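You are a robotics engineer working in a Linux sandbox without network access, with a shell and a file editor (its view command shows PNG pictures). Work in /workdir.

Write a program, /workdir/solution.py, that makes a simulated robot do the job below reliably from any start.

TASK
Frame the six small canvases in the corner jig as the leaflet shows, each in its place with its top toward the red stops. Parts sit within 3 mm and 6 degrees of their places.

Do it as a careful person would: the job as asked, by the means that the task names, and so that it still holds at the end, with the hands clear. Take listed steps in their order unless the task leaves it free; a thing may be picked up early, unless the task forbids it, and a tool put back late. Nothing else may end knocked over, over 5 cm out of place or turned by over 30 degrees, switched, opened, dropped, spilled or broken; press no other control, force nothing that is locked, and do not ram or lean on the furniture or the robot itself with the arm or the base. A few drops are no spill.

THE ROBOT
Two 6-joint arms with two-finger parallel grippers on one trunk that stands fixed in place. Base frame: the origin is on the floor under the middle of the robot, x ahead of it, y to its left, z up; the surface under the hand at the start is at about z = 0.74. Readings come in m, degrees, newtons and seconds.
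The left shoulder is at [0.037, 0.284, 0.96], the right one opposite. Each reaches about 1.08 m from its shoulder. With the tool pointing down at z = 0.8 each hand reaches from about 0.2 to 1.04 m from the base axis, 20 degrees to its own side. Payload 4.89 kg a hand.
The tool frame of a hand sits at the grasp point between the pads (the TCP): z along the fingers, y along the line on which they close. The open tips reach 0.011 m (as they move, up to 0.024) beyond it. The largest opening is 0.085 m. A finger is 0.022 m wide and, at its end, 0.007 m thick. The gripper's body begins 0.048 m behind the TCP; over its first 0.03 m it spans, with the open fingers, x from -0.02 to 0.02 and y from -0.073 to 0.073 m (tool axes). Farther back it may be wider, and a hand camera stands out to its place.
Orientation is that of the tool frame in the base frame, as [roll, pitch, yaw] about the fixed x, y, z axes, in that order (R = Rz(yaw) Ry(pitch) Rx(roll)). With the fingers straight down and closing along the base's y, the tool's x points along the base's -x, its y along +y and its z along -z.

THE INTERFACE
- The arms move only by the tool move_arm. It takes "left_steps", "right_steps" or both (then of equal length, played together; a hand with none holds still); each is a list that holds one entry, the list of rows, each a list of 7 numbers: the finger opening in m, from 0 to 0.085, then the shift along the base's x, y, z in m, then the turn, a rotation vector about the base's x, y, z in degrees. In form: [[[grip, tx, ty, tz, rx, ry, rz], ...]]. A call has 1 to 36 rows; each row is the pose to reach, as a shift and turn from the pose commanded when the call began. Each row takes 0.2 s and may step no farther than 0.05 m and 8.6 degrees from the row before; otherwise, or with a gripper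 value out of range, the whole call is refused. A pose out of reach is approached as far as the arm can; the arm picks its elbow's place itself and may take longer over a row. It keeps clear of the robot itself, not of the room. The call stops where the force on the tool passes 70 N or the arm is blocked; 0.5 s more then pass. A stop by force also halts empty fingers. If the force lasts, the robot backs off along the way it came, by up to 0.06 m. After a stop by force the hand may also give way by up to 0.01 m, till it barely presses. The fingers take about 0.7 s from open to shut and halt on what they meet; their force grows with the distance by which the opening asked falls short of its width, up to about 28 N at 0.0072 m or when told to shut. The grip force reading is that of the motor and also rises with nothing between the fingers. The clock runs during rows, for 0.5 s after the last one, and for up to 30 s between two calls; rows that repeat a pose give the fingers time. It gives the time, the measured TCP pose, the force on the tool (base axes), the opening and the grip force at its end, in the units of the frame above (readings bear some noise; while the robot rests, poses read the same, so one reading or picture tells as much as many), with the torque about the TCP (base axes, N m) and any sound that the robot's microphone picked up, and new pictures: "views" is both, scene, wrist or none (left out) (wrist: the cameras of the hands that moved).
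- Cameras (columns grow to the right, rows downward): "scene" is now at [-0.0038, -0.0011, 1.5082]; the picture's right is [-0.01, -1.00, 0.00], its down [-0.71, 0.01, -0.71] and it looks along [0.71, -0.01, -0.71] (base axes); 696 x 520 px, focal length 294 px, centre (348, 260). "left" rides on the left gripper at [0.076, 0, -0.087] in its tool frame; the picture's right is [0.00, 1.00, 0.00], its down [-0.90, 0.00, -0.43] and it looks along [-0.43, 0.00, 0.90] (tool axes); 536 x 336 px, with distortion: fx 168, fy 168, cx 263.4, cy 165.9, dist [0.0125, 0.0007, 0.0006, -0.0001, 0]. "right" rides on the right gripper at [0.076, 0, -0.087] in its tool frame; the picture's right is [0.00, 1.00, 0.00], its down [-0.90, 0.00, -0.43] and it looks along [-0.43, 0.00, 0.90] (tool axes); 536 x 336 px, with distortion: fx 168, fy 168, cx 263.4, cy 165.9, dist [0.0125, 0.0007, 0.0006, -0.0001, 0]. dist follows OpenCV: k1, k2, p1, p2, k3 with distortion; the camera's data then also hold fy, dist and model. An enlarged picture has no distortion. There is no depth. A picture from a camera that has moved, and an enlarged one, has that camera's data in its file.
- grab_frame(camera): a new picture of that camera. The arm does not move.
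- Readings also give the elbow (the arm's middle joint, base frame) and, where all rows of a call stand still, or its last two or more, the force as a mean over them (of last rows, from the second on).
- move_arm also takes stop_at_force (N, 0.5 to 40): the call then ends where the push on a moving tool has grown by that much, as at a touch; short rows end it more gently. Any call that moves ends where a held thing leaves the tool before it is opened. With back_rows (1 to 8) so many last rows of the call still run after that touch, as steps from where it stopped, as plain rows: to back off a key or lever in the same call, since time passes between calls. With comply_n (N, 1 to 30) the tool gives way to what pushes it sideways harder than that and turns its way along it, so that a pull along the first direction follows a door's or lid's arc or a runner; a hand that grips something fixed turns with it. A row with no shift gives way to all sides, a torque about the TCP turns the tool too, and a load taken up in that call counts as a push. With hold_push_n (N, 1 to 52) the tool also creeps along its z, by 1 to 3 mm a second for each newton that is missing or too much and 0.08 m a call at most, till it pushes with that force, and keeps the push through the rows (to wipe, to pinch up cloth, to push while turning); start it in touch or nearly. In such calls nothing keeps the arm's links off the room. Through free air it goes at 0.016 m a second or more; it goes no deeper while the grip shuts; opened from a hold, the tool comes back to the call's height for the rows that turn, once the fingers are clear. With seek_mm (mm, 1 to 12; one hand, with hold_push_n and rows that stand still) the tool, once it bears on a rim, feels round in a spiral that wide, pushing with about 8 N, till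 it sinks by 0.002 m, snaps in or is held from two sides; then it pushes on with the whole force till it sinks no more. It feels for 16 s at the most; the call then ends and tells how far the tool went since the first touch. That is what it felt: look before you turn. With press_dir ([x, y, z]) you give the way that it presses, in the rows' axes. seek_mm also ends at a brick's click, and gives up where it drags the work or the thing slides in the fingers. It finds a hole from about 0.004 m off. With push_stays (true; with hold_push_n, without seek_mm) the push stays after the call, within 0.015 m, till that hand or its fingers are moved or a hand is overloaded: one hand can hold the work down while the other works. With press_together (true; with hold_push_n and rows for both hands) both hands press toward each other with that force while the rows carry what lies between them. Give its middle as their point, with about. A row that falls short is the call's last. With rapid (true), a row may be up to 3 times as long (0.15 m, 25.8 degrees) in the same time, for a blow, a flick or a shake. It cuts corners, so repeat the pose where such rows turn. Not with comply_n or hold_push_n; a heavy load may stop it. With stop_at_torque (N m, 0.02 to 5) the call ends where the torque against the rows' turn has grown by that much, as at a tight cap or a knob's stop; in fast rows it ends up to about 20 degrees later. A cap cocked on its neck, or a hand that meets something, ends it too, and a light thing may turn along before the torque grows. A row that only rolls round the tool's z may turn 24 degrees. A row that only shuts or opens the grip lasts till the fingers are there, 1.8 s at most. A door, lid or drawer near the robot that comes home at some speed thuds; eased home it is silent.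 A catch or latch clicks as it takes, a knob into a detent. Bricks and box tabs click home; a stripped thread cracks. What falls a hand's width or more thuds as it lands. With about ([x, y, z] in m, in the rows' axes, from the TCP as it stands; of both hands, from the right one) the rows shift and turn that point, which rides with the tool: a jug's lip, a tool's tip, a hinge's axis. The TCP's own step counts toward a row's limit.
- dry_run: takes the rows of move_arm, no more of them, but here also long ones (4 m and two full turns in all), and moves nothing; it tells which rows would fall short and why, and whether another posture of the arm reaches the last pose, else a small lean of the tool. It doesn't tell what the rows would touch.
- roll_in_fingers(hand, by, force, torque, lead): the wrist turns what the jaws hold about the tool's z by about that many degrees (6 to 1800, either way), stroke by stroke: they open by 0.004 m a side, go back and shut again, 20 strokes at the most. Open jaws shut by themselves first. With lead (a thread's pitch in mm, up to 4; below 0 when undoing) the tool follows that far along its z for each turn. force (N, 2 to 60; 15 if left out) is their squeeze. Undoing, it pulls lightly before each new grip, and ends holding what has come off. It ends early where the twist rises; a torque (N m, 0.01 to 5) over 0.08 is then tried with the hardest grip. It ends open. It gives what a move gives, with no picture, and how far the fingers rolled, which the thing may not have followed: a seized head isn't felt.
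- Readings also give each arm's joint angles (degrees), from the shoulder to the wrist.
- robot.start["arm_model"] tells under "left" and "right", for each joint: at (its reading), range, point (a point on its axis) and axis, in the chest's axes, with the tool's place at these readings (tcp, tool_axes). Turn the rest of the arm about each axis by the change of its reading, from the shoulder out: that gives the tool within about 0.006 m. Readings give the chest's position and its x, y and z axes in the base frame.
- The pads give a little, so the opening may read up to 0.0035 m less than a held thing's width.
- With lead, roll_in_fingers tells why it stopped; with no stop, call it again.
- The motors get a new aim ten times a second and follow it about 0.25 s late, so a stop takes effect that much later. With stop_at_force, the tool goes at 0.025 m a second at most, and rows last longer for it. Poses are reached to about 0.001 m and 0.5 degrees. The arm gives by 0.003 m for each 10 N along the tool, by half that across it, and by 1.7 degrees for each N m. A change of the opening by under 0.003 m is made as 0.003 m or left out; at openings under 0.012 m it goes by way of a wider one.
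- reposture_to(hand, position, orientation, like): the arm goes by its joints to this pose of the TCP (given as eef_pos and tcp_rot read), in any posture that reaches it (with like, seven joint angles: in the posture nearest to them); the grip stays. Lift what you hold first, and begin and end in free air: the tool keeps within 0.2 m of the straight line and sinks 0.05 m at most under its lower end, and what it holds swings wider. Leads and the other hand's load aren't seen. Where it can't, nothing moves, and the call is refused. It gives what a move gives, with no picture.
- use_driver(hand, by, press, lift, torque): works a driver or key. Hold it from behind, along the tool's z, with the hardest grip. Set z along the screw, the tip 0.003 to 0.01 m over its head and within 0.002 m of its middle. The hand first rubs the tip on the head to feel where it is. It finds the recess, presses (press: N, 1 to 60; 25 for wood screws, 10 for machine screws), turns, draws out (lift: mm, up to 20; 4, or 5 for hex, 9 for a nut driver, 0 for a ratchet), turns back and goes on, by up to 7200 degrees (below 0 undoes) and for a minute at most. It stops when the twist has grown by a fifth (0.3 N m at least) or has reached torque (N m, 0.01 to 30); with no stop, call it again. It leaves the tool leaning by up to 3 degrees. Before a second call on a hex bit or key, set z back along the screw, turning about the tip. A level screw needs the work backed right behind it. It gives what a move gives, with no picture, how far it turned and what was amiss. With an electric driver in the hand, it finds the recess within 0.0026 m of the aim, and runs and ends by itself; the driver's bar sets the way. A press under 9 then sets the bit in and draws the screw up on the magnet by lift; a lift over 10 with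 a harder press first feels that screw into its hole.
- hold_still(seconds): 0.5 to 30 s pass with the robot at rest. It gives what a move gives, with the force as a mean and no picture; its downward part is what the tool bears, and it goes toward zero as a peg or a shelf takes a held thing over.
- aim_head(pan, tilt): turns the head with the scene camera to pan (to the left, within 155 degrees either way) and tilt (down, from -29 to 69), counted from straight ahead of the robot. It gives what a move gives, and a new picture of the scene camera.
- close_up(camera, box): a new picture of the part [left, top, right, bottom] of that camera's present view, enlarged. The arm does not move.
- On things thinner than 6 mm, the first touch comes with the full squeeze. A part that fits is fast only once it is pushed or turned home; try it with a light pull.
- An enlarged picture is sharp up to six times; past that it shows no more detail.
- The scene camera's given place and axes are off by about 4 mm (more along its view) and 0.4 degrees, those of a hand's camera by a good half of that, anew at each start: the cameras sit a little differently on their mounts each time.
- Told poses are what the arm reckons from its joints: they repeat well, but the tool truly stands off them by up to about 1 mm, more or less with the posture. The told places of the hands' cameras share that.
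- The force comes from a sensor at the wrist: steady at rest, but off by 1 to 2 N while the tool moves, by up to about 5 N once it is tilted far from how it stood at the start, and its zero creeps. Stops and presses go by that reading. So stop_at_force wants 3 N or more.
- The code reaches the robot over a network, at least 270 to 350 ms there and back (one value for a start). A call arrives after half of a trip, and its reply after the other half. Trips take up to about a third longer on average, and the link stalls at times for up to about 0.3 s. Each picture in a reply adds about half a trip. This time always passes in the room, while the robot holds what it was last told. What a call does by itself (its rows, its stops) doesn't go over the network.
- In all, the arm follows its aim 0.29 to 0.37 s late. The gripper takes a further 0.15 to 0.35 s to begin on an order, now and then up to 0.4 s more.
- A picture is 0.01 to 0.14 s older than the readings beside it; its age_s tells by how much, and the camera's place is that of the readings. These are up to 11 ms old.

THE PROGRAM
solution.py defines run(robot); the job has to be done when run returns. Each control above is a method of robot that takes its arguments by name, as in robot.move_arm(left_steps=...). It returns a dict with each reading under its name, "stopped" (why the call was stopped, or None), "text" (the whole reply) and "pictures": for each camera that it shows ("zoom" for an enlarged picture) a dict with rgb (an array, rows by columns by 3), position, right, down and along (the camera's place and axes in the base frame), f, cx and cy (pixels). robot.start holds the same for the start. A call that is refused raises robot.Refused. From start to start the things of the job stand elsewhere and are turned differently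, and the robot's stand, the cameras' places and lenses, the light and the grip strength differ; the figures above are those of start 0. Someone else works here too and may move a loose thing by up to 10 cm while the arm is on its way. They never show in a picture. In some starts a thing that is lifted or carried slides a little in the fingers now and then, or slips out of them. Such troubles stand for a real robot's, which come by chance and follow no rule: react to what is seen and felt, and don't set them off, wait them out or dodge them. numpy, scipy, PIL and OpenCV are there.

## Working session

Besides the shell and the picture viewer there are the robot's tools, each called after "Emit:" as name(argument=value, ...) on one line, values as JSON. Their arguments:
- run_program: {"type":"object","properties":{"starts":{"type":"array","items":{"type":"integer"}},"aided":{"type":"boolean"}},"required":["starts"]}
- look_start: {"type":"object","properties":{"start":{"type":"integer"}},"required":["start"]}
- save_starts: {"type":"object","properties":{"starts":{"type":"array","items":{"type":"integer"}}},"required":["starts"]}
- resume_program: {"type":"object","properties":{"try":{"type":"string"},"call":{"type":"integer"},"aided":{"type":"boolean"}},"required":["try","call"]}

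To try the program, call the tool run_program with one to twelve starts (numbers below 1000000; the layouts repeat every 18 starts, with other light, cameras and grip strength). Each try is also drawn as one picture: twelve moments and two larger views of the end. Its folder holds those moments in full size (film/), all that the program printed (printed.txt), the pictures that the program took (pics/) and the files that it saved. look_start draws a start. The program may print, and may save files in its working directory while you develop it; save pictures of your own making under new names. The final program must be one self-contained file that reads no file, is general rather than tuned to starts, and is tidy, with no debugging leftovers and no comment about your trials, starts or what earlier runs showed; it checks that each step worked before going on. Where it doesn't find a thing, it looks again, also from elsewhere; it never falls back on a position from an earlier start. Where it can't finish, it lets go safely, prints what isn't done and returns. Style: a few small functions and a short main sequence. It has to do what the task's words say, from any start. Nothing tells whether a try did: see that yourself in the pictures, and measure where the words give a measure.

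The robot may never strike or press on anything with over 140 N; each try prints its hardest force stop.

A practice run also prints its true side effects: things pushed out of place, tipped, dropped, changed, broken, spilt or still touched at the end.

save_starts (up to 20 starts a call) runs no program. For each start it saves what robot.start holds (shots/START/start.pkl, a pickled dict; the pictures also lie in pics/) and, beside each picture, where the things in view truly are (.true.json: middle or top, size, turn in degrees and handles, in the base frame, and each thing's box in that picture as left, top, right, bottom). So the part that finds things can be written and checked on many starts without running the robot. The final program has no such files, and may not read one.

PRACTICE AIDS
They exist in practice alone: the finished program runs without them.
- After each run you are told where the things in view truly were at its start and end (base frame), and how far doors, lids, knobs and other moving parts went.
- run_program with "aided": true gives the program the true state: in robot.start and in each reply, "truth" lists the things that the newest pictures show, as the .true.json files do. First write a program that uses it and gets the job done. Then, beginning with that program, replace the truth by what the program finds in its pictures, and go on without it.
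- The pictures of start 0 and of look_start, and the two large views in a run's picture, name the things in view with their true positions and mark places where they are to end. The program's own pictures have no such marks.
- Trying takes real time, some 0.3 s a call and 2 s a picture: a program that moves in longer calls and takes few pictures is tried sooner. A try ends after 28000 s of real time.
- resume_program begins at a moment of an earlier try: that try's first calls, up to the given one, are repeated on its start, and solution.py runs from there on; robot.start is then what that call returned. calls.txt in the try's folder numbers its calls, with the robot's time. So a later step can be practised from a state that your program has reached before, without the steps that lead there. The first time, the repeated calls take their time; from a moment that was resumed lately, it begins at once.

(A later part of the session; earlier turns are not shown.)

View /tmp/g.png

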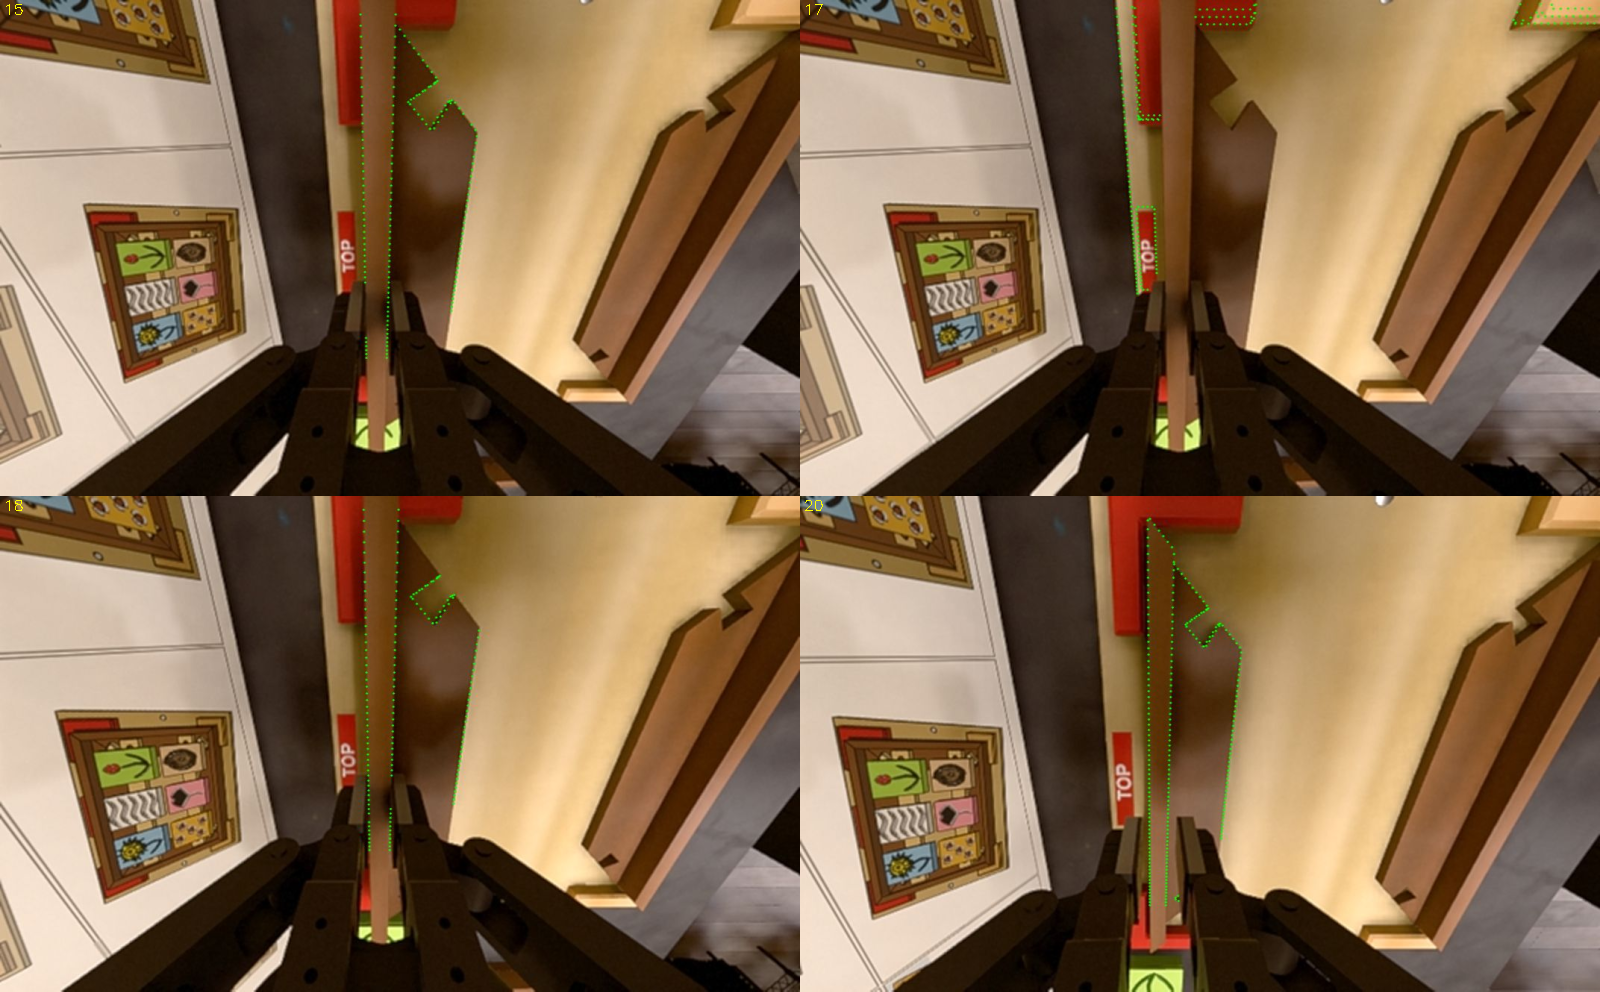

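View /tmp/g2.png

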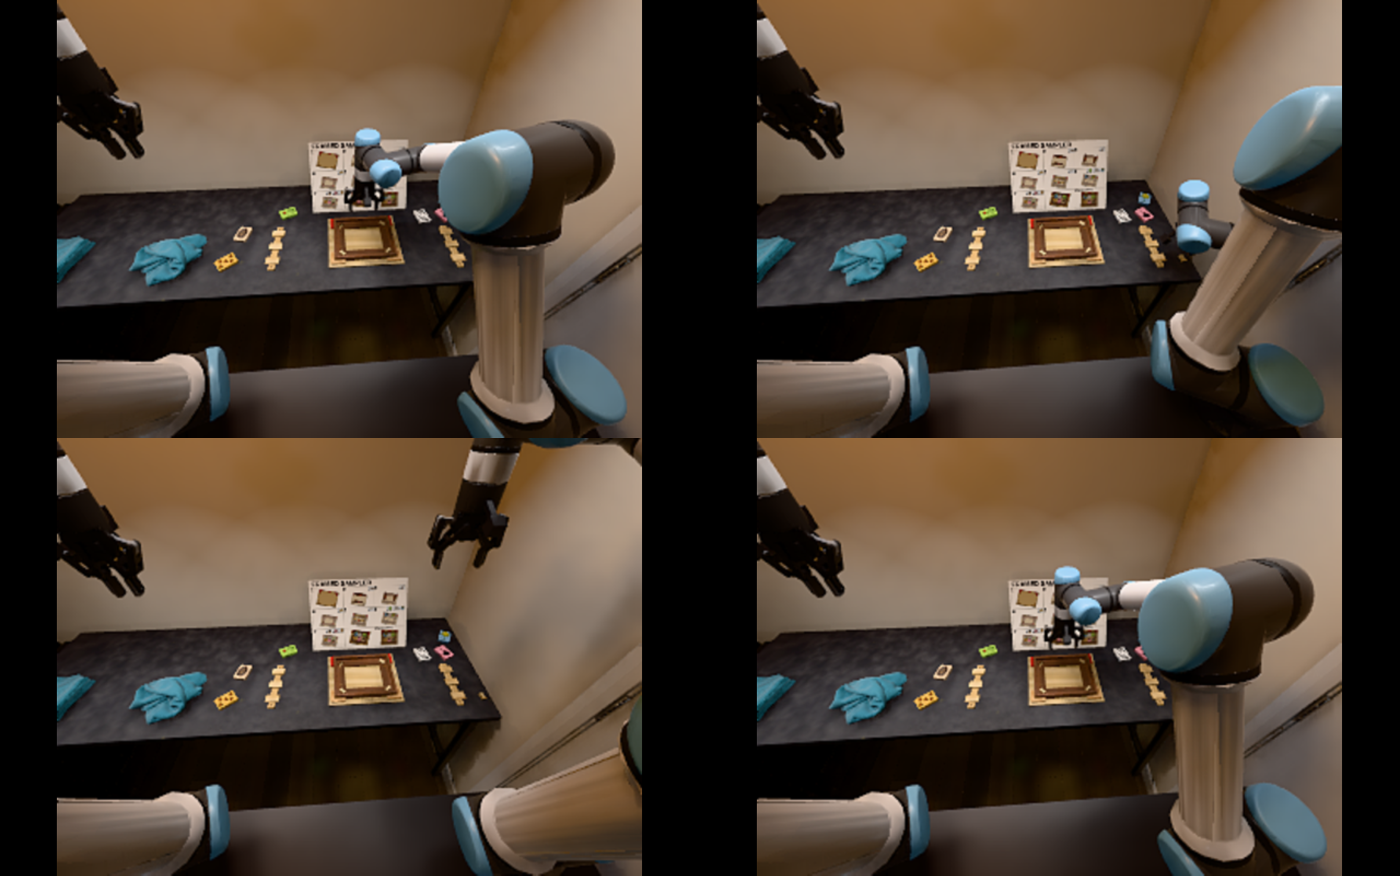

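```bash
cd /workdir/dev && wc -l p*.py main.py dbg.py && cat p1_shapes.py
```

```text
   293 p1_shapes.py
   246 p2_vision.py
    51 p2b_motifs.py
   128 p3_arm.py
   248 p4_plan.py
   333 p5_task.py
  1299 main.py
    85 dbg.py
  2683 total
"""Frames six small canvases in the corner jig, in the order of the leaflet.

The head camera finds the parts. Each is then measured by a hand camera, picked up,
measured again in the fingers over its seat, lowered until it bears, and checked.
Poses are 4 x 4 matrices in the base frame, in metres; outlines are given in mm.
"""
import functools
import itertools
from collections import Counter, namedtuple
from dataclasses import dataclass

import cv2
import numpy as np
from scipy import fft, ndimage, optimize
from scipy.spatial.transform import Rotation

MM = 0.001
DEG = np.pi / 180
TABLE_Z = 0.74
PLATE = 0.009
HOVER = 0.045
ATTEMPTS = 20


class Setback(Exception):
    """A step did not work, but may be tried anew."""


# ---------------------------------------------------------------- geometry

def pose(x=0.0, y=0.0, z=0.0, yaw=0.0):
    """A level pose; yaw in degrees."""
    c, s = np.cos(yaw * DEG), np.sin(yaw * DEG)
    return np.array([[c, -s, 0, x], [s, c, 0, y], [0, 0, 1, z], [0, 0, 0, 1.0]])


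def turn(x=0.0, y=0.0, z=0.0):
    """A rotation vector in degrees, as a pose."""
    return twist([0, 0, 0, x * DEG, y * DEG, z * DEG])


def twist(step):
    """A shift followed by a rotation vector in radians, as a pose."""
    result = pose(*step[:3])
    result[:3, :3] = cv2.Rodrigues(np.array(step[3:], float))[0]
    return result


def untwist(T):
    return np.r_[T[:3, 3], Rotation.from_matrix(T[:3, :3]).as_rotvec()]


def raised(at, height):
    return pose(z=height) @ at


def inv(T):
    return np.linalg.inv(T)


def apply(T, points):
    return np.asarray(points) @ T[:3, :3].T + T[:3, 3]


def yaw_of(T):
    return np.arctan2(T[1, 0], T[0, 0]) / DEG


def tilt_of(T):
    return np.arccos(np.clip(T[2, 2], -1, 1)) / DEG


def distance(A, B):
    return np.linalg.norm((A - B)[:3, 3])


def angle_between(A, B):
    return np.arccos(np.clip((np.sum(A[:3, :3] * B[:3, :3]) - 1) / 2, -1, 1)) / DEG


def wrap(degrees):
    return (degrees + 180) % 360 - 180


def unit(vectors):
    return vectors / (np.linalg.norm(vectors, axis=-1, keepdims=True) + 1e-12)


def cross(a, b):
    return np.array([a[1] * b[2] - a[2] * b[1], a[2] * b[0] - a[0] * b[2], a[0] * b[1] - a[1] * b[0]])


def plane(xs, ys, z):
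    """A level grid of points; rows go with x, columns with y."""
    return np.stack(np.broadcast_arrays(xs[:, None], ys, z), -1)


def leeway(x=0.0, y=0.0, z=0.0, rx=0.0, ry=0.0, rz=0.0):
    """How far a pose may be off along and about its axes, given in mm and degrees."""
    return np.array([x * MM, y * MM, z * MM, rx * DEG, ry * DEG, rz * DEG])


# ---------------------------------------------------------------- shapes

def rectangle(half_x, half_y, x=0.0, y=0.0):
    return np.array([[1, 1], [-1, 1], [-1, -1], [1, -1]]) * [half_x, half_y] + np.array([x, y], float)


def circle(radius, x, y):
    angles = np.arange(16) * np.pi / 8
    return np.c_[np.cos(angles), np.sin(angles)] * radius + [x, y]


def inset(outline, by):
    sides = unit(np.roll(outline, -1, 0) - outline)
    inward = np.sign(cv2.contourArea(np.float32(outline), True)) * sides[:, ::-1] * [-1, 1]
    before = np.roll(inward, 1, 0)
    return outline + by * (inward + before) / (1 + np.sum(inward * before, 1))[:, None]


def prism(outline, bottom, top):
    return [(outline, bottom), (outline, top)]


class Shape:
    """A solid made of lofts, each a list of (outline, height) rings."""

    def __init__(self, *lofts, spacing=2.0):
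        edges, self.faces, self.spacing = [], [], spacing * MM
        for loft in lofts:
            rings = [np.c_[outline, np.full(len(outline), z)] * MM for outline, z in loft]
            self.faces += [rings[0], rings[-1]]
            for ring in rings:
                edges += zip(ring, np.roll(ring, -1, 0))
            for low, high in zip(rings, rings[1:]):
                self.faces += list(np.stack([low, np.roll(low, -1, 0), np.roll(high, -1, 0), high], 1))
                if len(low) < 16:
                    edges += zip(low, high)
        self.points, self.tangents = sample_edges(edges, self.spacing)
        self.corners = np.unique(np.vstack(self.faces), axis=0)
        self.triangles = np.array([f[[0, i, i + 1]] for f in self.faces for i in range(1, len(f) - 1)])
        self.face_starts = np.cumsum([0] + [len(f) - 2 for f in self.faces[:-1]])

    def hides(self, points, eye):
        """Which points lie behind the solid, seen from the eye (all in its own frame)."""
        a, b, c = np.float32(self.triangles - eye).transpose(1, 0, 2)
        rays = np.float32(points - eye)
        u, v, w = rays @ np.cross(a, b).T, rays @ np.cross(b, c).T, rays @ np.cross(c, a).T
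        share = np.sum(a * np.cross(b, c), 1) / (u + v + w + 1e-20)
        limit = 1 - 0.3 * MM / np.linalg.norm(rays, axis=1, keepdims=True)
        hits = (np.sign(u) == np.sign(v)) & (np.sign(u) == np.sign(w)) & (share > 0) & (share < limit)
        return np.logical_xor.reduceat(hits, self.face_starts, axis=1).any(1)


def sample_edges(edges, spacing):
    points, tangents = [], []
    for a, b in edges:
        count = max(1, round(np.linalg.norm(b - a) / spacing))
        points.append(a + np.outer((np.arange(count) + 0.5) / count, b - a))
        tangents.append(np.tile(unit(b - a), (count, 1)))
    return np.vstack(points), np.vstack(tangents)


# A grip: its place across the part (mm), the direction across the jaws' line of closing (degrees), the
# width between the jaws (mm), the tips' height (mm) for seating the part (None if it cannot be seated
# so), at the lowest and at the highest, and how far the jaws may stand askew to the part's sides (degrees).
Grip = namedtuple("Grip", "y yaw width height lowest highest skew")


@dataclass(eq=False)
class Kind:
    """A kind of part. It looks alike after a turn by period degrees. The hull holds all that stands
    out, gripped is its shape between the jaws, and these close by squeeze (mm) beyond its width."""
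    name: str
    shape: Shape
    period: int = 180
    grips: tuple = ()
    most_lean: int = 54
    squeeze: float = 8
    hull: Shape = None
    gripped: Shape = None

    def __post_init__(self):
        self.hull, self.gripped = self.hull or self.shape, self.gripped or self.shape


@dataclass(eq=False)
class Seat:
    """A place in the jig, the seats of the parts that make that place, and how far above it the jaws let go."""
    kind: Kind
    at: np.ndarray
    supports: tuple = ()
    motif: str = None
    drop: float = 0.0

    @property
    def name(self):
        return f"{self.motif} canvas" if self.motif else self.kind.name

    def takes(self, part):
        return part.kind is self.kind and part.motif == self.motif

    def goals(self, jig):
        either_way = self.kind in (KEY, BATTEN) or self.motif == "zebra"
        return [jig @ self.at @ pose(yaw=yaw) for yaw in ((0, 180) if either_way else (0,))]


def bar_kind(name, half_length, pegs):
    along, into = np.array([-1, -1]) / 2 ** 0.5, np.array([-1, 1]) / 2 ** 0.5
    notch = np.array([half_length - 30, -8]) + np.array(
        [-4.3 * along, -7.0 * along + 12.2 * into, 7.0 * along + 12.2 * into, 4.3 * along])
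    end = np.vstack([[half_length - 10, 12], notch, [half_length - 44, -22]])
    flange = np.vstack([end, end[::-1] * [-1, 1]])
    rim = np.array([[half_length, 22], [-half_length, 22], [10 - half_length, 12], [half_length - 10, 12]])
    pins = [[(circle(3, x, -3), 8), (circle(3, x, -3), 13), (circle(2, x, -3), 15.5)] for x in pegs]
    shape = Shape(prism(flange, 0, 8), prism(rim, 0, 24), *pins, spacing=2.5)
    return Kind(name, shape, 360, (Grip(17, 0, 10, 11, 10, 16, 0),), most_lean=36)


def key_kind():
    bow = np.array([[12, 6.8], [0, 4.05], [-12, 6.8], [-12, -6.8], [0, -4.05], [12, -6.8]])
    shape = Shape([(inset(bow, 1.3), 0), (bow, 1.3), (bow, 13.7), (inset(bow, 1.3), 15)], spacing=0.8)
    return Kind("bow tie key", shape, grips=(Grip(0, 0, 13.6, 7, 2.5, 10, 50), Grip(0, 90, 24, None, 2.5, 10, 10)))


def batten_kind():
    strip, pads = rectangle(103, 12), [rectangle(14.7, 24.7, x) for x in (-66, 0, 66)]
    holes = [[(circle(3.6, x, 0), 8)] for x in (-92, 92)]
    blocks = [[(pad, 8), (pad, 14), (inset(pad, 1.5), 16)] for pad in pads]
    shape = Shape(prism(strip, 0, 8), *blocks, *holes, spacing=2.5)
    return Kind("batten", shape, grips=(Grip(0, 0, 49.4, 4, 2.5, 9, 10), Grip(0, 90, 29.4, 9.2, 9, 9, 0)), most_lean=36)


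def canvas_kind():
    face = rectangle(25, 35)
    grips = (Grip(0, 90, 50, 4, 2.5, 8, 30), Grip(0, 0, 70, None, 2.5, 8, 10))
    hull = Shape(prism(face, 0, 15), prism(rectangle(20, 30), 0, 22))
    return Kind("canvas", Shape(prism(face, 0, 14), spacing=1.5), grips=grips, squeeze=1.2, hull=hull,
                gripped=Shape(prism(face - np.sign(face) * [0.5, 0], 0, 14), spacing=1.5))


def jig_kind():
    """The origin lies on the plate, x points to the red stops."""
    plate, label = rectangle(124, 140), rectangle(5.6, 30, 115.3)
    corner = np.array([[0, 0], [0, -40], [14, -40], [14, 14], [-40, 14], [-40, 0]]) + [101.6, 117.6]
    stops = [corner * signs for signs in itertools.product((1, -1), repeat=2)]
    blocks = [[(stop, 0), (stop, 8.7), (inset(stop, 1.5), 12)] for stop in stops]
    shape = Shape(prism(plate, -PLATE / MM, 0), [(label, 0)], *blocks, spacing=3)
    return Kind("jig", shape)


def tip_reach(opening):
    """How far the finger tips lie beyond the TCP."""
    return np.interp(opening / MM, [14, 30, 50, 70, 85], [24.1, 23.5, 20.8, 16.2, 11]) * MM


def finger_pads(opening):
    tip, half = tip_reach(opening) / MM, opening / MM / 2
    pads = [rectangle(11, 3.3, 0, side * (half + 3.3)) for side in (1, -1)]
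    return [[(pad, tip - 37.6), (pad, tip - 3.2), (pad * [0.7, 1], tip)] for pad in pads]


@functools.lru_cache(maxsize=None)
def gripper_shape(opening):
    """Fingers and palm in the tool frame."""
    tip, half = tip_reach(opening) / MM, opening / MM / 2
    links = [[(rectangle(20, 30, 0, side * 43), -70), (rectangle(14, 14, 0, side * (half + 14)), tip - 40),
              (rectangle(7.5, 4.5, 0, side * (half + 6)), tip - 14)] for side in (1, -1)]
    return Shape(*finger_pads(opening), *links, prism(rectangle(32, 40), -120, -48), spacing=4)


LONG_BAR = bar_kind("long bar", 116.8, [])
SHORT_BAR = bar_kind("short bar", 100.8, [-42, 42])
KEY, BATTEN, CANVAS, JIG = key_kind(), batten_kind(), canvas_kind(), jig_kind()
KEY_MIDDLE = pose(z=7.5 * MM)
# The wrist, the camera and the box across from it, in the tool frame.
WRIST = Shape(prism(circle(42, 0, 0)[::2], -300, -100), prism(rectangle(18, 16, 78), -115, -80),
              prism(rectangle(12, 22, -43), -125, -85), spacing=8)
# The leaflet leans back; its origin is the middle of its foot.
LEAFLET = Shape([(rectangle(0.5, 210), 0), (rectangle(0.5, 210, 151), 262)], spacing=6)
LEAFLET_SHADE = Shape([(rectangle(0.5, 217, -6), -10), (rectangle(0.5, 217, 155), 269)], spacing=100)

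# The leaflet's steps. The rows of canvases are listed from left to right.
LONG_SEATS = {x: Seat(LONG_BAR, pose(x * 0.079, 0, 0, -90 * x)) for x in (1, -1)}
SHORT_SEATS = {y: Seat(SHORT_BAR, pose(0, y * 0.095, 0, 90 - 90 * y)) for y in (1, -1)}
KEY_SEATS = [Seat(KEY, pose(x * 0.071, y * 0.087, 0, -45 * x * y), (LONG_SEATS[x], SHORT_SEATS[y]), drop=4 * MM)
             for x in (1, -1) for y in (1, -1)]
BATTEN_SEATS = {x: Seat(BATTEN, pose(x * 0.042, 0, 0.008, 90), tuple(SHORT_SEATS.values())) for x in (1, -1)}
ROWS = [[Seat(CANVAS, pose(x * 0.042, y, 0.016, -90), (BATTEN_SEATS[x],), motif)
         for y, motif in zip((0.066, 0, -0.066), motifs)]
        for x, motifs in ((1, ("dandelion", "zebra", "ladybird")), (-1, ("leopard", "ginkgo", "knot")))]
STEPS = [list(LONG_SEATS.values()), list(SHORT_SEATS.values()), KEY_SEATS, list(BATTEN_SEATS.values()), *ROWS]
SEATS = [seat for step in STEPS for seat in step]
```

```bash
cd /workdir/dev && cat p2_vision.py
```

```text
# ---------------------------------------------------------------- pictures

class View:
    """A picture without distortion, and the pose of its camera."""

    def __init__(self, picture, correction=np.eye(4)):
        camera = pose(*picture["position"])
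        axes = np.array([picture["right"], picture["down"], picture["along"]]).T
        camera[:3, :3] = Rotation.from_matrix(axes).as_matrix()
        self.camera = camera @ correction
        self.rgb, self.f = picture["rgb"], picture["f"]
        self.centre = np.array([picture["cx"], picture["cy"]]) - 0.5
        self.size = np.array(self.rgb.shape[1::-1])
        self.tone = cv2.GaussianBlur(np.sqrt(self.rgb + np.float32(4)), (0, 0), 0.8)
        self.blockers, self.unexplained = [], np.ones(self.rgb.shape[:2], np.float32)

    def project(self, points):
        local = apply(inv(self.camera), points)
        return local[..., :2] / np.maximum(local[..., 2:], 1e-3) * self.f + self.centre

    def shows(self, points, blockers=()):
        pixels = self.project(points)
        seen = np.all((pixels > 2) & (pixels < self.size - 3), axis=1)
        for shape, at in [*blockers, *self.blockers]:
            if seen.any():
                back = inv(at)
                seen[seen] = ~shape.hides(apply(back, points[seen]), apply(back, self.camera[:3, 3]))
        return seen

    def tones_at(self, pixels):
        return cv2.remap(self.tone, np.float32(pixels), None, cv2.INTER_LINEAR, borderMode=cv2.BORDER_REPLICATE)

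    def colours_at(self, points):
        return self.tones_at(self.project(points)[None])[0] ** 2

    def weights_at(self, pixels):
        return cv2.remap(self.unexplained, np.float32(pixels), None, cv2.INTER_NEAREST)

    def explain(self, solids):
        """From now on, the edges of these solids count for nothing."""
        for shape, at in solids:
            seen = self.shows(apply(at, shape.points), solids)
            ends = shape.points[seen, None] + shape.tangents[seen, None] * [[-shape.spacing / 2], [shape.spacing / 2]]
            width = int(2 + 2 * MM * self.f / distance(at, self.camera))
            cv2.polylines(self.unexplained, list(np.int32(np.rint(self.project(apply(at, ends))))), False, 0, width)


def stitch(tiles):
    """Joins enlarged pictures that were taken from one place into one picture."""
    f = tiles[0]["f"]
    corners = [(np.array([[0, 0], t["rgb"].shape[1::-1]]) - [t["cx"], t["cy"]]) * f / t["f"] for t in tiles]
    low, high = np.min(corners, (0, 1)), np.max(corners, (0, 1))
    rgb = np.zeros((*np.int32(high - low)[::-1], 3), np.uint8)
    for tile, (corner, _) in zip(tiles, corners):
        scale = f / tile["f"]
        matrix = np.c_[np.eye(2) * scale, corner - low + (scale - 1) / 2]
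        cv2.warpAffine(tile["rgb"], matrix, rgb.shape[1::-1], rgb, cv2.INTER_CUBIC, cv2.BORDER_TRANSPARENT)
    return dict(tiles[0], rgb=rgb, cx=-low[0], cy=-low[1])


# ---------------------------------------------------------------- fitting a shape to a picture

def edge_samples(view, shape, at, pivot, blockers):
    """Pixels on the shape's visible edges, their normals, and how a twist moves them across."""
    points = apply(at, shape.points)
    seen = view.shows(points, [(shape, at), *blockers])
    points, tangents = points[seen], shape.tangents[seen] @ at[:3, :3].T
    pixels = view.project(points)
    normals = unit(view.project(points + tangents * 1e-4) - pixels)[:, ::-1] * [-1, 1]
    moved = [view.project(apply(pivot @ twist(step) @ inv(pivot), points)) for step in np.eye(6) * 1e-5]
    return pixels, normals, np.sum((np.array(moved) - pixels) * normals, 2).T / 1e-5


def edges_across(view, pixels, normals, reach):
    """Strength (0 to 1) and exact offset of the edges within reach of each pixel, at half-pixel steps."""
    offsets = np.arange(-2 * reach - 2, 2 * reach + 3) / 2
    lines = pixels[:, None] + normals[:, None] * offsets[:, None]
    tones = sum(view.tones_at(lines + normals[:, None, ::-1] * [-s, s]) for s in (-2.4, -0.8, 0.8, 2.4)) / 4
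    slope = np.linalg.norm(tones[:, 2:] - tones[:, :-2], axis=2)
    before, here, after = slope[:, :-2], slope[:, 1:-1], slope[:, 2:]
    strength = (here > before) * (here >= after) * here ** 2 / (here ** 2 + 0.4 ** 2) * view.weights_at(lines[:, 2:-2])
    return np.float32(strength), offsets[2:-2] + 0.25 * (before - after) / (before - 2 * here + after - 1e-6)


def search_step(view, pixels, normals, jacobian, basis):
    """Tries a grid of twists within the basis; gives the best, a narrower basis and the grid's pitch."""
    _, effects, axes = np.linalg.svd(jacobian @ basis / len(pixels) ** 0.5, full_matrices=False)
    basis, pitch = basis @ axes.T, 0.4
    while np.prod(2 * np.round(effects / pitch) + 1) > 3000:
        pitch *= 1.1
    grids = [np.arange(-n, n + 1) * pitch / (e + 1e-9) for e, n in zip(effects, np.round(effects / pitch))]
    trials = np.stack(np.meshgrid(*grids), -1).reshape(-1, len(grids))
    shifts = np.float32(trials) @ np.float32(jacobian @ basis).T
    reach = int(min(np.abs(shifts).max() + 3 * pitch + 2, 250))
    width = 2 * int(2 * pitch) + 3
    strength = cv2.blur(cv2.dilate(edges_across(view, pixels, normals, reach)[0], np.ones((1, width))), (width, 1))
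    columns = np.clip(np.rint(2 * (shifts + reach)), 0, 4 * reach).astype(int)
    scores = strength[np.arange(len(pixels)), columns].mean(1) - 0.005 * np.sum(trials ** 2, 1)
    return basis @ trials[scores.argmax()], basis * np.minimum(1, 3 * pitch / (effects + 1e-9)), pitch


def fit(view, shape, guess, span, blockers=(), pivot=np.eye(4)):
    """The pose within span of the guess at which the shape's edges lie on the picture's, and a score
    from 0 to 1. The span holds along and about the pivot, a frame fixed in the shape."""
    at, basis, pitch = guess, np.diag(span)[:, span > 0], np.inf
    for _ in range(8):
        pixels, normals, jacobian = edge_samples(view, shape, at, at @ pivot, blockers)
        if len(pixels) < 12:
            return guess, 0.0
        if pitch < 0.7:
            break
        step, basis, pitch = search_step(view, pixels, normals, jacobian, basis)
        at = at @ pivot @ twist(step) @ inv(pivot)
    strength, offsets = edges_across(view, pixels, normals, 4)
    moved = untwist(inv(guess @ pivot) @ at @ pivot) / (span + 1e-9) * (span > 0)
    jacobian, step, rows = jacobian * span, np.zeros(6), np.arange(len(pixels))
    for tolerance in (1.5, 1.0, 0.7, 0.7, 0.7):
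        support = strength * np.exp(-0.5 * ((offsets - (jacobian @ step)[:, None]) / tolerance) ** 2)
        best = support.argmax(1)
        weighted = jacobian.T * support[rows, best]
        step = np.linalg.solve(weighted @ jacobian + 4 * np.eye(6), weighted @ offsets[rows, best] - 4 * moved)
    return at @ pivot @ twist(step * span) @ inv(pivot), float(support.max(1).mean())


# ---------------------------------------------------------------- finding things on the table

class Finder:
    """Slides a shape's level edges over a picture that is laid flat at the height of each."""
    CELL = 2 * MM

    def __init__(self, view, low, high):
        self.view, self.low, self.spectra = view, np.array(low), {}
        self.middle = (self.low + high) / 2
        self.size = [fft.next_fast_len(int(n)) for n in (high - self.low) / self.CELL]

    def spectrum(self, level):
        """Of the edges in a plane: complex numbers whose angle is twice that of the edge."""
        if level not in self.spectra:
            xs, ys = [a + (np.arange(2 * n) - 0.5) * self.CELL / 2 for a, n in zip(self.low, self.size)]
            pixels = self.view.project(plane(xs, ys, level * self.CELL))
            along_x, along_y = np.gradient(self.view.tones_at(pixels), axis=(0, 1))
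            field = np.sum((along_x + 1j * along_y) ** 2, 2) * self.view.weights_at(pixels)
            field = (field / (np.abs(field) + 0.3 ** 2)).reshape(self.size[0], 2, -1, 2).mean((1, 3))
            self.spectra[level] = fft.fft2(np.complex64(ndimage.gaussian_filter(field, 0.7)))
        return self.spectra[level]

    def scores(self, shape, at):
        eye = apply(inv(pose(*self.middle) @ at), self.view.camera[:3, 3])
        tangents = shape.tangents @ at[:3, :3].T
        seen = ~shape.hides(shape.points, eye) & (np.abs(tangents[:, 2]) < 0.3)
        cells = np.rint(apply(at, shape.points[seen]) / self.CELL).astype(int)
        edges, total = -(tangents[seen] @ [1, 1j, 0]) ** 2, 0
        for level in np.unique(cells[:, 2]):
            template, here = np.zeros(self.size, np.complex64), cells[:, 2] == level
            np.add.at(template, tuple((cells[here, :2] % self.size).T), edges[here])
            total = total + self.spectrum(level) * fft.fft2(template).conj()
        return fft.ifft2(total).real / len(cells)

    def candidates(self, kind, resting):
        """The likely poses of a kind, best first; resting gives its height and lean."""
        radius = np.linalg.norm(kind.shape.corners[:, :2], axis=1).max()
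        best, yaws = np.full(self.size, -1.0), np.zeros(self.size)
        for yaw in np.arange(0, kind.period, 0.005 / radius / DEG):
            scores = self.scores(kind.shape, pose(yaw=yaw) @ resting)
            yaws[scores > best] = yaw
            best = np.maximum(best, scores)
        cells = np.argwhere(best == ndimage.maximum_filter(best, 5))
        cells = cells[np.argsort(-best[tuple(cells.T)])[:1000]]
        return [pose(*(self.low + cell * self.CELL), 0, yaws[tuple(cell)]) @ resting for cell in cells]


def footprint(shape, at):
    return cv2.convexHull(np.float32(apply(at, shape.corners)[:, :2] / MM))


def overlap(outline, other):
    """The share of a footprint that another one covers."""
    return cv2.intersectConvexConvex(outline, other)[0] / cv2.contourArea(outline)


def find_table(view):
    """The corners (near right, far left) of the dark table top's part that the arms reach."""
    xs, ys = np.arange(0.25, 1.35, 2 * MM), np.arange(-0.85, 0.6, 2 * MM)
    light = view.tones_at(view.project(plane(xs, ys, TABLE_Z))).sum(2)
    profile = np.median(light[:, (ys > 0.25) & (ys < 0.55)], axis=1)
    back = np.argmax(np.diff(profile) * (xs[1:] > 0.85))
    front = np.argmax(np.diff(profile) * (np.abs(xs[back] - xs[1:] - 0.58) < 0.1))
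    right = np.argmin(np.diff(np.percentile(light[front + 10:back - 10], 20, axis=0)) * (ys[1:] < -0.4))
    return np.array([xs[front], ys[right]]) + MM, np.array([xs[back], ys[-1]]) + MM


def find_jig(view, low, high):
    guesses = Finder(view, low, high).candidates(JIG, pose(z=TABLE_Z + PLATE))[:2]
    at, score = max((fit(view, JIG.shape, guess, leeway(5, 5, rz=3)) for guess in guesses), key=lambda f: f[1])
    if score < 0.3:
        raise Setback("the jig is not seen")
    stops = np.array([[0.108, y, 0.012] for y in (-0.124, -0.1, 0.1, 0.124)])

    def redness(turned):
        colours = view.colours_at(apply(turned, stops))
        return np.median(colours[:, 0] / colours[:, 1])
    return max(at, at @ pose(yaw=180), key=redness)


def find_parts(view, finder, kinds, taken):
    """(kind, pose) for as many of the listed kinds as the picture shows outside the taken footprints."""
    found, taken = [], list(taken)

    def share_shown(kind, at):
        outline = footprint(kind.shape, at)
        is_free = all(overlap(outline, other) < 0.15 for other in taken)
        return is_free and view.shows(apply(at, kind.shape.points[::3])).mean()

    for group in ([LONG_BAR, SHORT_BAR, BATTEN], [CANVAS], [KEY]):
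        wanted, fits = [kind for kind in kinds if kind in group], []
        for kind in filter(wanted.count, group):
            guesses = (at for at in finder.candidates(kind, pose(z=TABLE_Z)) if share_shown(kind, at) > 0.5)
            for guess in itertools.islice(guesses, 25):
                at, score = fit(view, kind.shape, guess, leeway(6, 6, 3, rz=20 if kind is KEY else 5))
                fits.append((kind, at, score * share_shown(kind, at) ** 0.5))
        for kind, at, score in sorted(fits, key=lambda f: -f[2]):
            if score > 0.42 and kind in wanted and share_shown(kind, at):
                found.append((kind, at))
                taken.append(footprint(kind.shape, at))
                wanted.remove(kind)
    return found


def resting_poses(kind):
    """Heights at which a part may have come to rest on others; a key may also lie on a side or an end."""
    rests = [np.eye(4)]
    if kind is KEY:
        rests += [pose(z=z * MM) @ tipped @ inv(KEY_MIDDLE) for z, tipped in ((6.8, turn(x=90)), (12, turn(y=90)))]
    return [raised(rest, TABLE_Z + z * MM) for rest in rests for z in (0, 9, 17, 27, 38)]


def find_stray(view, kind, solids, around):
    """The likeliest pose of a part near a point, however it has fallen among the known solids, and its score."""
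    view.explain(solids)
    finder, fits = Finder(view, around[:2] - 0.2, around[:2] + 0.2), [(np.eye(4), 0.0)]
    for resting in resting_poses(kind):
        guesses = (at for at in finder.candidates(kind, resting) if view.shows(apply(at, kind.shape.points)).mean() > 0.7)
        for guess in itertools.islice(guesses, 3):
            fits += [fit(view, kind.shape, guess, leeway(4, 4, 5, *turns)) for turns in ((0, 0, 8), (16, 16, 8))]
    return max(fits, key=lambda f: f[1])
```

```bash
cd /workdir/dev && cat p3_arm.py && cut -c1-200 p2b_motifs.py
```

```text
# ---------------------------------------------------------------- the arms

def tool_pose(position, yaw, lean=0.0):
    """Fingers down; at yaw 0 the camera is toward the robot, and a positive lean raises it."""
    return pose(*position, yaw) @ turn(y=180 + lean)


class Camera:
    """Takes enlarged pictures; the correction makes up for how it sits on its mount."""

    def __init__(self, robot, name, picture):
        self.robot, self.name, self.whole, self.correction = robot, name, View(picture), np.eye(4)

    def enlarge(self, pixels):
        size = self.whole.size
        pixels = np.clip(pixels, 0, size)
        half = size * np.clip(np.max((np.ptp(pixels, axis=0) + 8) / size), 1 / 6, 1) / 2
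        middle = np.clip((pixels.min(0) + pixels.max(0)) / 2, half, size - half)
        box = np.rint(np.r_[middle - half, middle + half]).astype(int).tolist()
        return self.robot.close_up(camera=self.name, box=box)["pictures"]["zoom"]

    def look(self, points, tiles=1):
        pixels = self.whole.project(points)
        (left, top), (right, bottom) = np.clip([pixels.min(0), pixels.max(0)], 0, self.whole.size)
        cuts = np.linspace(left, right, tiles + 1)
        pictures = [self.enlarge([[a, top], [b, bottom]]) for a, b in zip(cuts, cuts[1:])]
        return View(stitch(pictures) if tiles > 1 else pictures[0], self.correction)

    def calibrate(self, view, shape, at, span):
        """Corrects the camera, and the view, by a shape whose pose is known."""
        seen, score = fit(view, shape, at, span, pivot=inv(at) @ view.camera)
        if score < 0.3:
            raise Setback(f"the {self.name} camera could not be checked")
        change = inv(view.camera) @ at @ inv(seen) @ view.camera
        self.correction, view.camera = self.correction @ change, view.camera @ change


# What a hand holds: the part, its pose in the tool frame, and the opening at which the jaws let go of it.
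Load = namedtuple("Load", "part in_hand opening")


class Arm:
    REACH, ROLL_LIMIT = 0.808, 168

    def __init__(self, robot, side):
        self.robot, self.side, self.sign = robot, side, 1 if side == "right" else -1
        self.base = np.array([0.06, -0.42 * self.sign, 0.96])
        self.note(robot.start)
        self.asked, self.camera = min(self.opening, 0.085), Camera(robot, side, robot.start["pictures"][side])
        self.home = tool_pose((0.5, -0.28, 1.27) if side == "right" else (0.45, 0.4, 1.27), 0)
        self.mount, self.load = inv(self.tool) @ self.camera.whole.camera, None

    def note(self, reply):
        self.tool = pose(*reply[self.side + "_eef_pos"])
        self.tool[:3, :3] = Rotation.from_euler("xyz", reply[self.side + "_tcp_rot"], degrees=True).as_matrix()
        self.opening, self.squeeze = reply[self.side + "_gripper_width"], reply[self.side + "_grip_force"]

    def held(self):
        return self.tool @ self.load.in_hand

    def wrist(self, position, axis):
        """The forearm's end, and the tool's x axis at no roll, for a TCP and a direction of the fingers."""
        centre = position - 0.242 * axis
        x, y, _ = centre - self.base
        heading = np.arctan2(y, x) - self.sign * np.arcsin(0.134 / max(np.hypot(x, y), 0.2))
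        across = np.array([-np.sin(heading), np.cos(heading), 0])
        inward = unit(cross(across, axis))
        return centre + 0.1 * inward - 0.127 * self.sign * across, inward

    def coordinates(self, tool):
        """TCP, direction of the fingers, and the roll of the last joint."""
        inward = self.wrist(tool[:3, 3], tool[:3, 2])[1]
        return np.r_[tool[:3, 3], tool[:3, 2], np.arctan2(-inward @ tool[:3, 1], inward @ tool[:3, 0]) / DEG]

    def tool_at(self, coordinates):
        position, axis, roll = coordinates[:3], unit(coordinates[3:6]), coordinates[6]
        inward, tool = self.wrist(position, axis)[1], pose(*position)
        tool[:3, :3] = np.c_[inward, cross(axis, inward), axis]
        return tool @ pose(yaw=roll)

    def reaches(self, tool):
        forearm = self.wrist(tool[:3, 3], tool[:3, 2])[0]
        return (0.2 < np.linalg.norm(forearm - self.base) < self.REACH
                and abs(self.coordinates(tool)[6]) < self.ROLL_LIMIT)

    def path(self, stations, stride=0.04):
        """Poses along straight lines through the stations, with the last joint kept within its range."""
        poses = []
        for a, b in zip(stations, stations[1:]):
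            start, end = self.coordinates(a), self.coordinates(b)
            for count in itertools.count(int(np.linalg.norm((end - start)[:3]) / stride) + 1):
                leg = [self.tool_at(c) for c in np.linspace(start, end, count + 1)]
                if all(angle_between(p, q) < 8.2 for p, q in zip(leg, leg[1:])):
                    break
            poses += leg[1:]
        return poses

    def play(self, poses, **guard):
        """Goes through the poses; tells whether it was stopped on the way."""
        for first in range(0, len(poses), 36):
            rows = [[self.asked, *(at - self.tool)[:3, 3], *untwist(at @ inv(self.tool))[3:] / DEG]
                    for at in poses[first:first + 36]]
            reply = self.robot.move_arm(**{self.side + "_steps": [np.array(rows).tolist()]}, **guard)
            self.note(reply)
            if "left the tool" in (reply["stopped"] or ""):
                self.load = None
                raise Setback("the part has slipped out of the fingers")
            if reply["stopped"]:
                return True
        return False

    def move(self, *stations, stride=0.04):
        if self.play(self.path([self.tool, *stations], stride)) or distance(self.tool, stations[-1]) > 0.005:
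            raise Setback(f"the {self.side} arm was held up")

    def feel(self, *stations, stride, force):
        return self.play(self.path([self.tool, *stations], stride), stop_at_force=force)

    def set_jaws(self, opening):
        self.asked = min(opening, 0.085) if opening > 0.012 else 0.0
        self.play([self.tool] * 2)

    def look(self, points):
        self.camera.whole.camera = self.tool @ self.mount
        view = self.camera.look(points)
        view.blockers = [(gripper_shape(round(self.opening, 3)), self.tool)]
        return view


# ---------------------------------------------------------------- telling the canvases apart

def rosette(x, y, first):
    arcs = [(first + 120 * third + np.array([-30, 0, 30])) * DEG for third in range(3)]
    return [(9, [(x, y)] * 2)] + [(3, np.c_[np.cos(arc), np.sin(arc)] * 6.5 + [x, y]) for arc in arcs]


# What stands out on each canvas, top up, as strokes (width, points); width 0 fills an outline.
# The zebra looks the same after a half turn, so either of its ends serves as the top.
MOTIFS = {
    "dandelion": [(34, [(0, 13)] * 2), (3, [(0, -5), (3, -18), (0, -30), (-10, -22), (-17, -11)])],
    "zebra": [(5, [(-21, y - 3), (-14, y + 1), (-8, y + 3), (8, y - 3), (14, y - 1), (21, y + 3)])
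              for y in np.linspace(-27, 27, 5)],
    "ladybird": [(16, [(0, 16.5)] * 2), (3.5, [(0, 5), (2.5, -14), (-2, -30)]),
                 (3.5, [(-18, -8), (-12, -20), (-2, -30), (11, -18), (17.5, -2)])],
    "leopard": [stroke for spot in ((-11, 23, 35), (12, 17, 59), (0, 0, 41), (-12, -17, 23), (11, -23, 47))
                for stroke in rosette(*spot)],
    "ginkgo": [(0, [(0, -5.5), (19, 10), (14, 21), (5, 27), (0, 23), (-5, 27), (-14, 21), (-19, 10)]),
               (3, [(0, -5), (2, -18), (-3, -31)])],
    "knot": [(0, [(-2, 30), (5, 28), (10, 22), (15, 16), (18, 2), (16.5, -9), (11, -19), (5, -27), (0, -26.5),
                  (-11, -23), (-16, -14), (-18.5, -3), (-16, 12), (-12, 20), (-5, 25)])],
}
FACE_X, FACE_Y = np.meshgrid(np.arange(-23.5, 24, 0.5), np.arange(-33.5, 34, 0.5))


def outlines_of(face):
    """A canvas's face without its shading, scaled to unit length."""
    detail = np.tanh(3 * (cv2.GaussianBlur(face, (0, 0), 1.2) - cv2.GaussianBlur(face, (0, 0), 5)))
    return unit((detail - detail.mean()).ravel())


@functools.lru_cache(maxsize=None)
def sketch(motif):
    face = np.zeros(FACE_X.shape, np.float32)
    for width, points in MOTIFS[motif]:
        line = [np.int32(np.rint((np.array(points) - [FACE_X.min(), FACE_Y.min()]) * 8))]
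        if width:
            cv2.polylines(face, line, False, -1, int(2 * width - 1), shift=2)
        else:
            cv2.fillPoly(face, line, -1, shift=2)
    return outlines_of(face)


def likeness(view, at, motif):
    """How much a canvas looks like the motif, from -1 to 1: as its pose has it, and after a half turn."""
    faces = [view.tones_at(view.project(apply(at, np.stack([FACE_X, FACE_Y, np.full_like(FACE_X, z)], -1) * MM)))
             for z in (14.5, 15.5, 16.5)]
    faces = [outlines_of(2 * np.log(face).mean(2)) for face in faces]
    return np.max([[face @ sketch(motif), face[::-1] @ sketch(motif)] for face in faces], axis=0)
```

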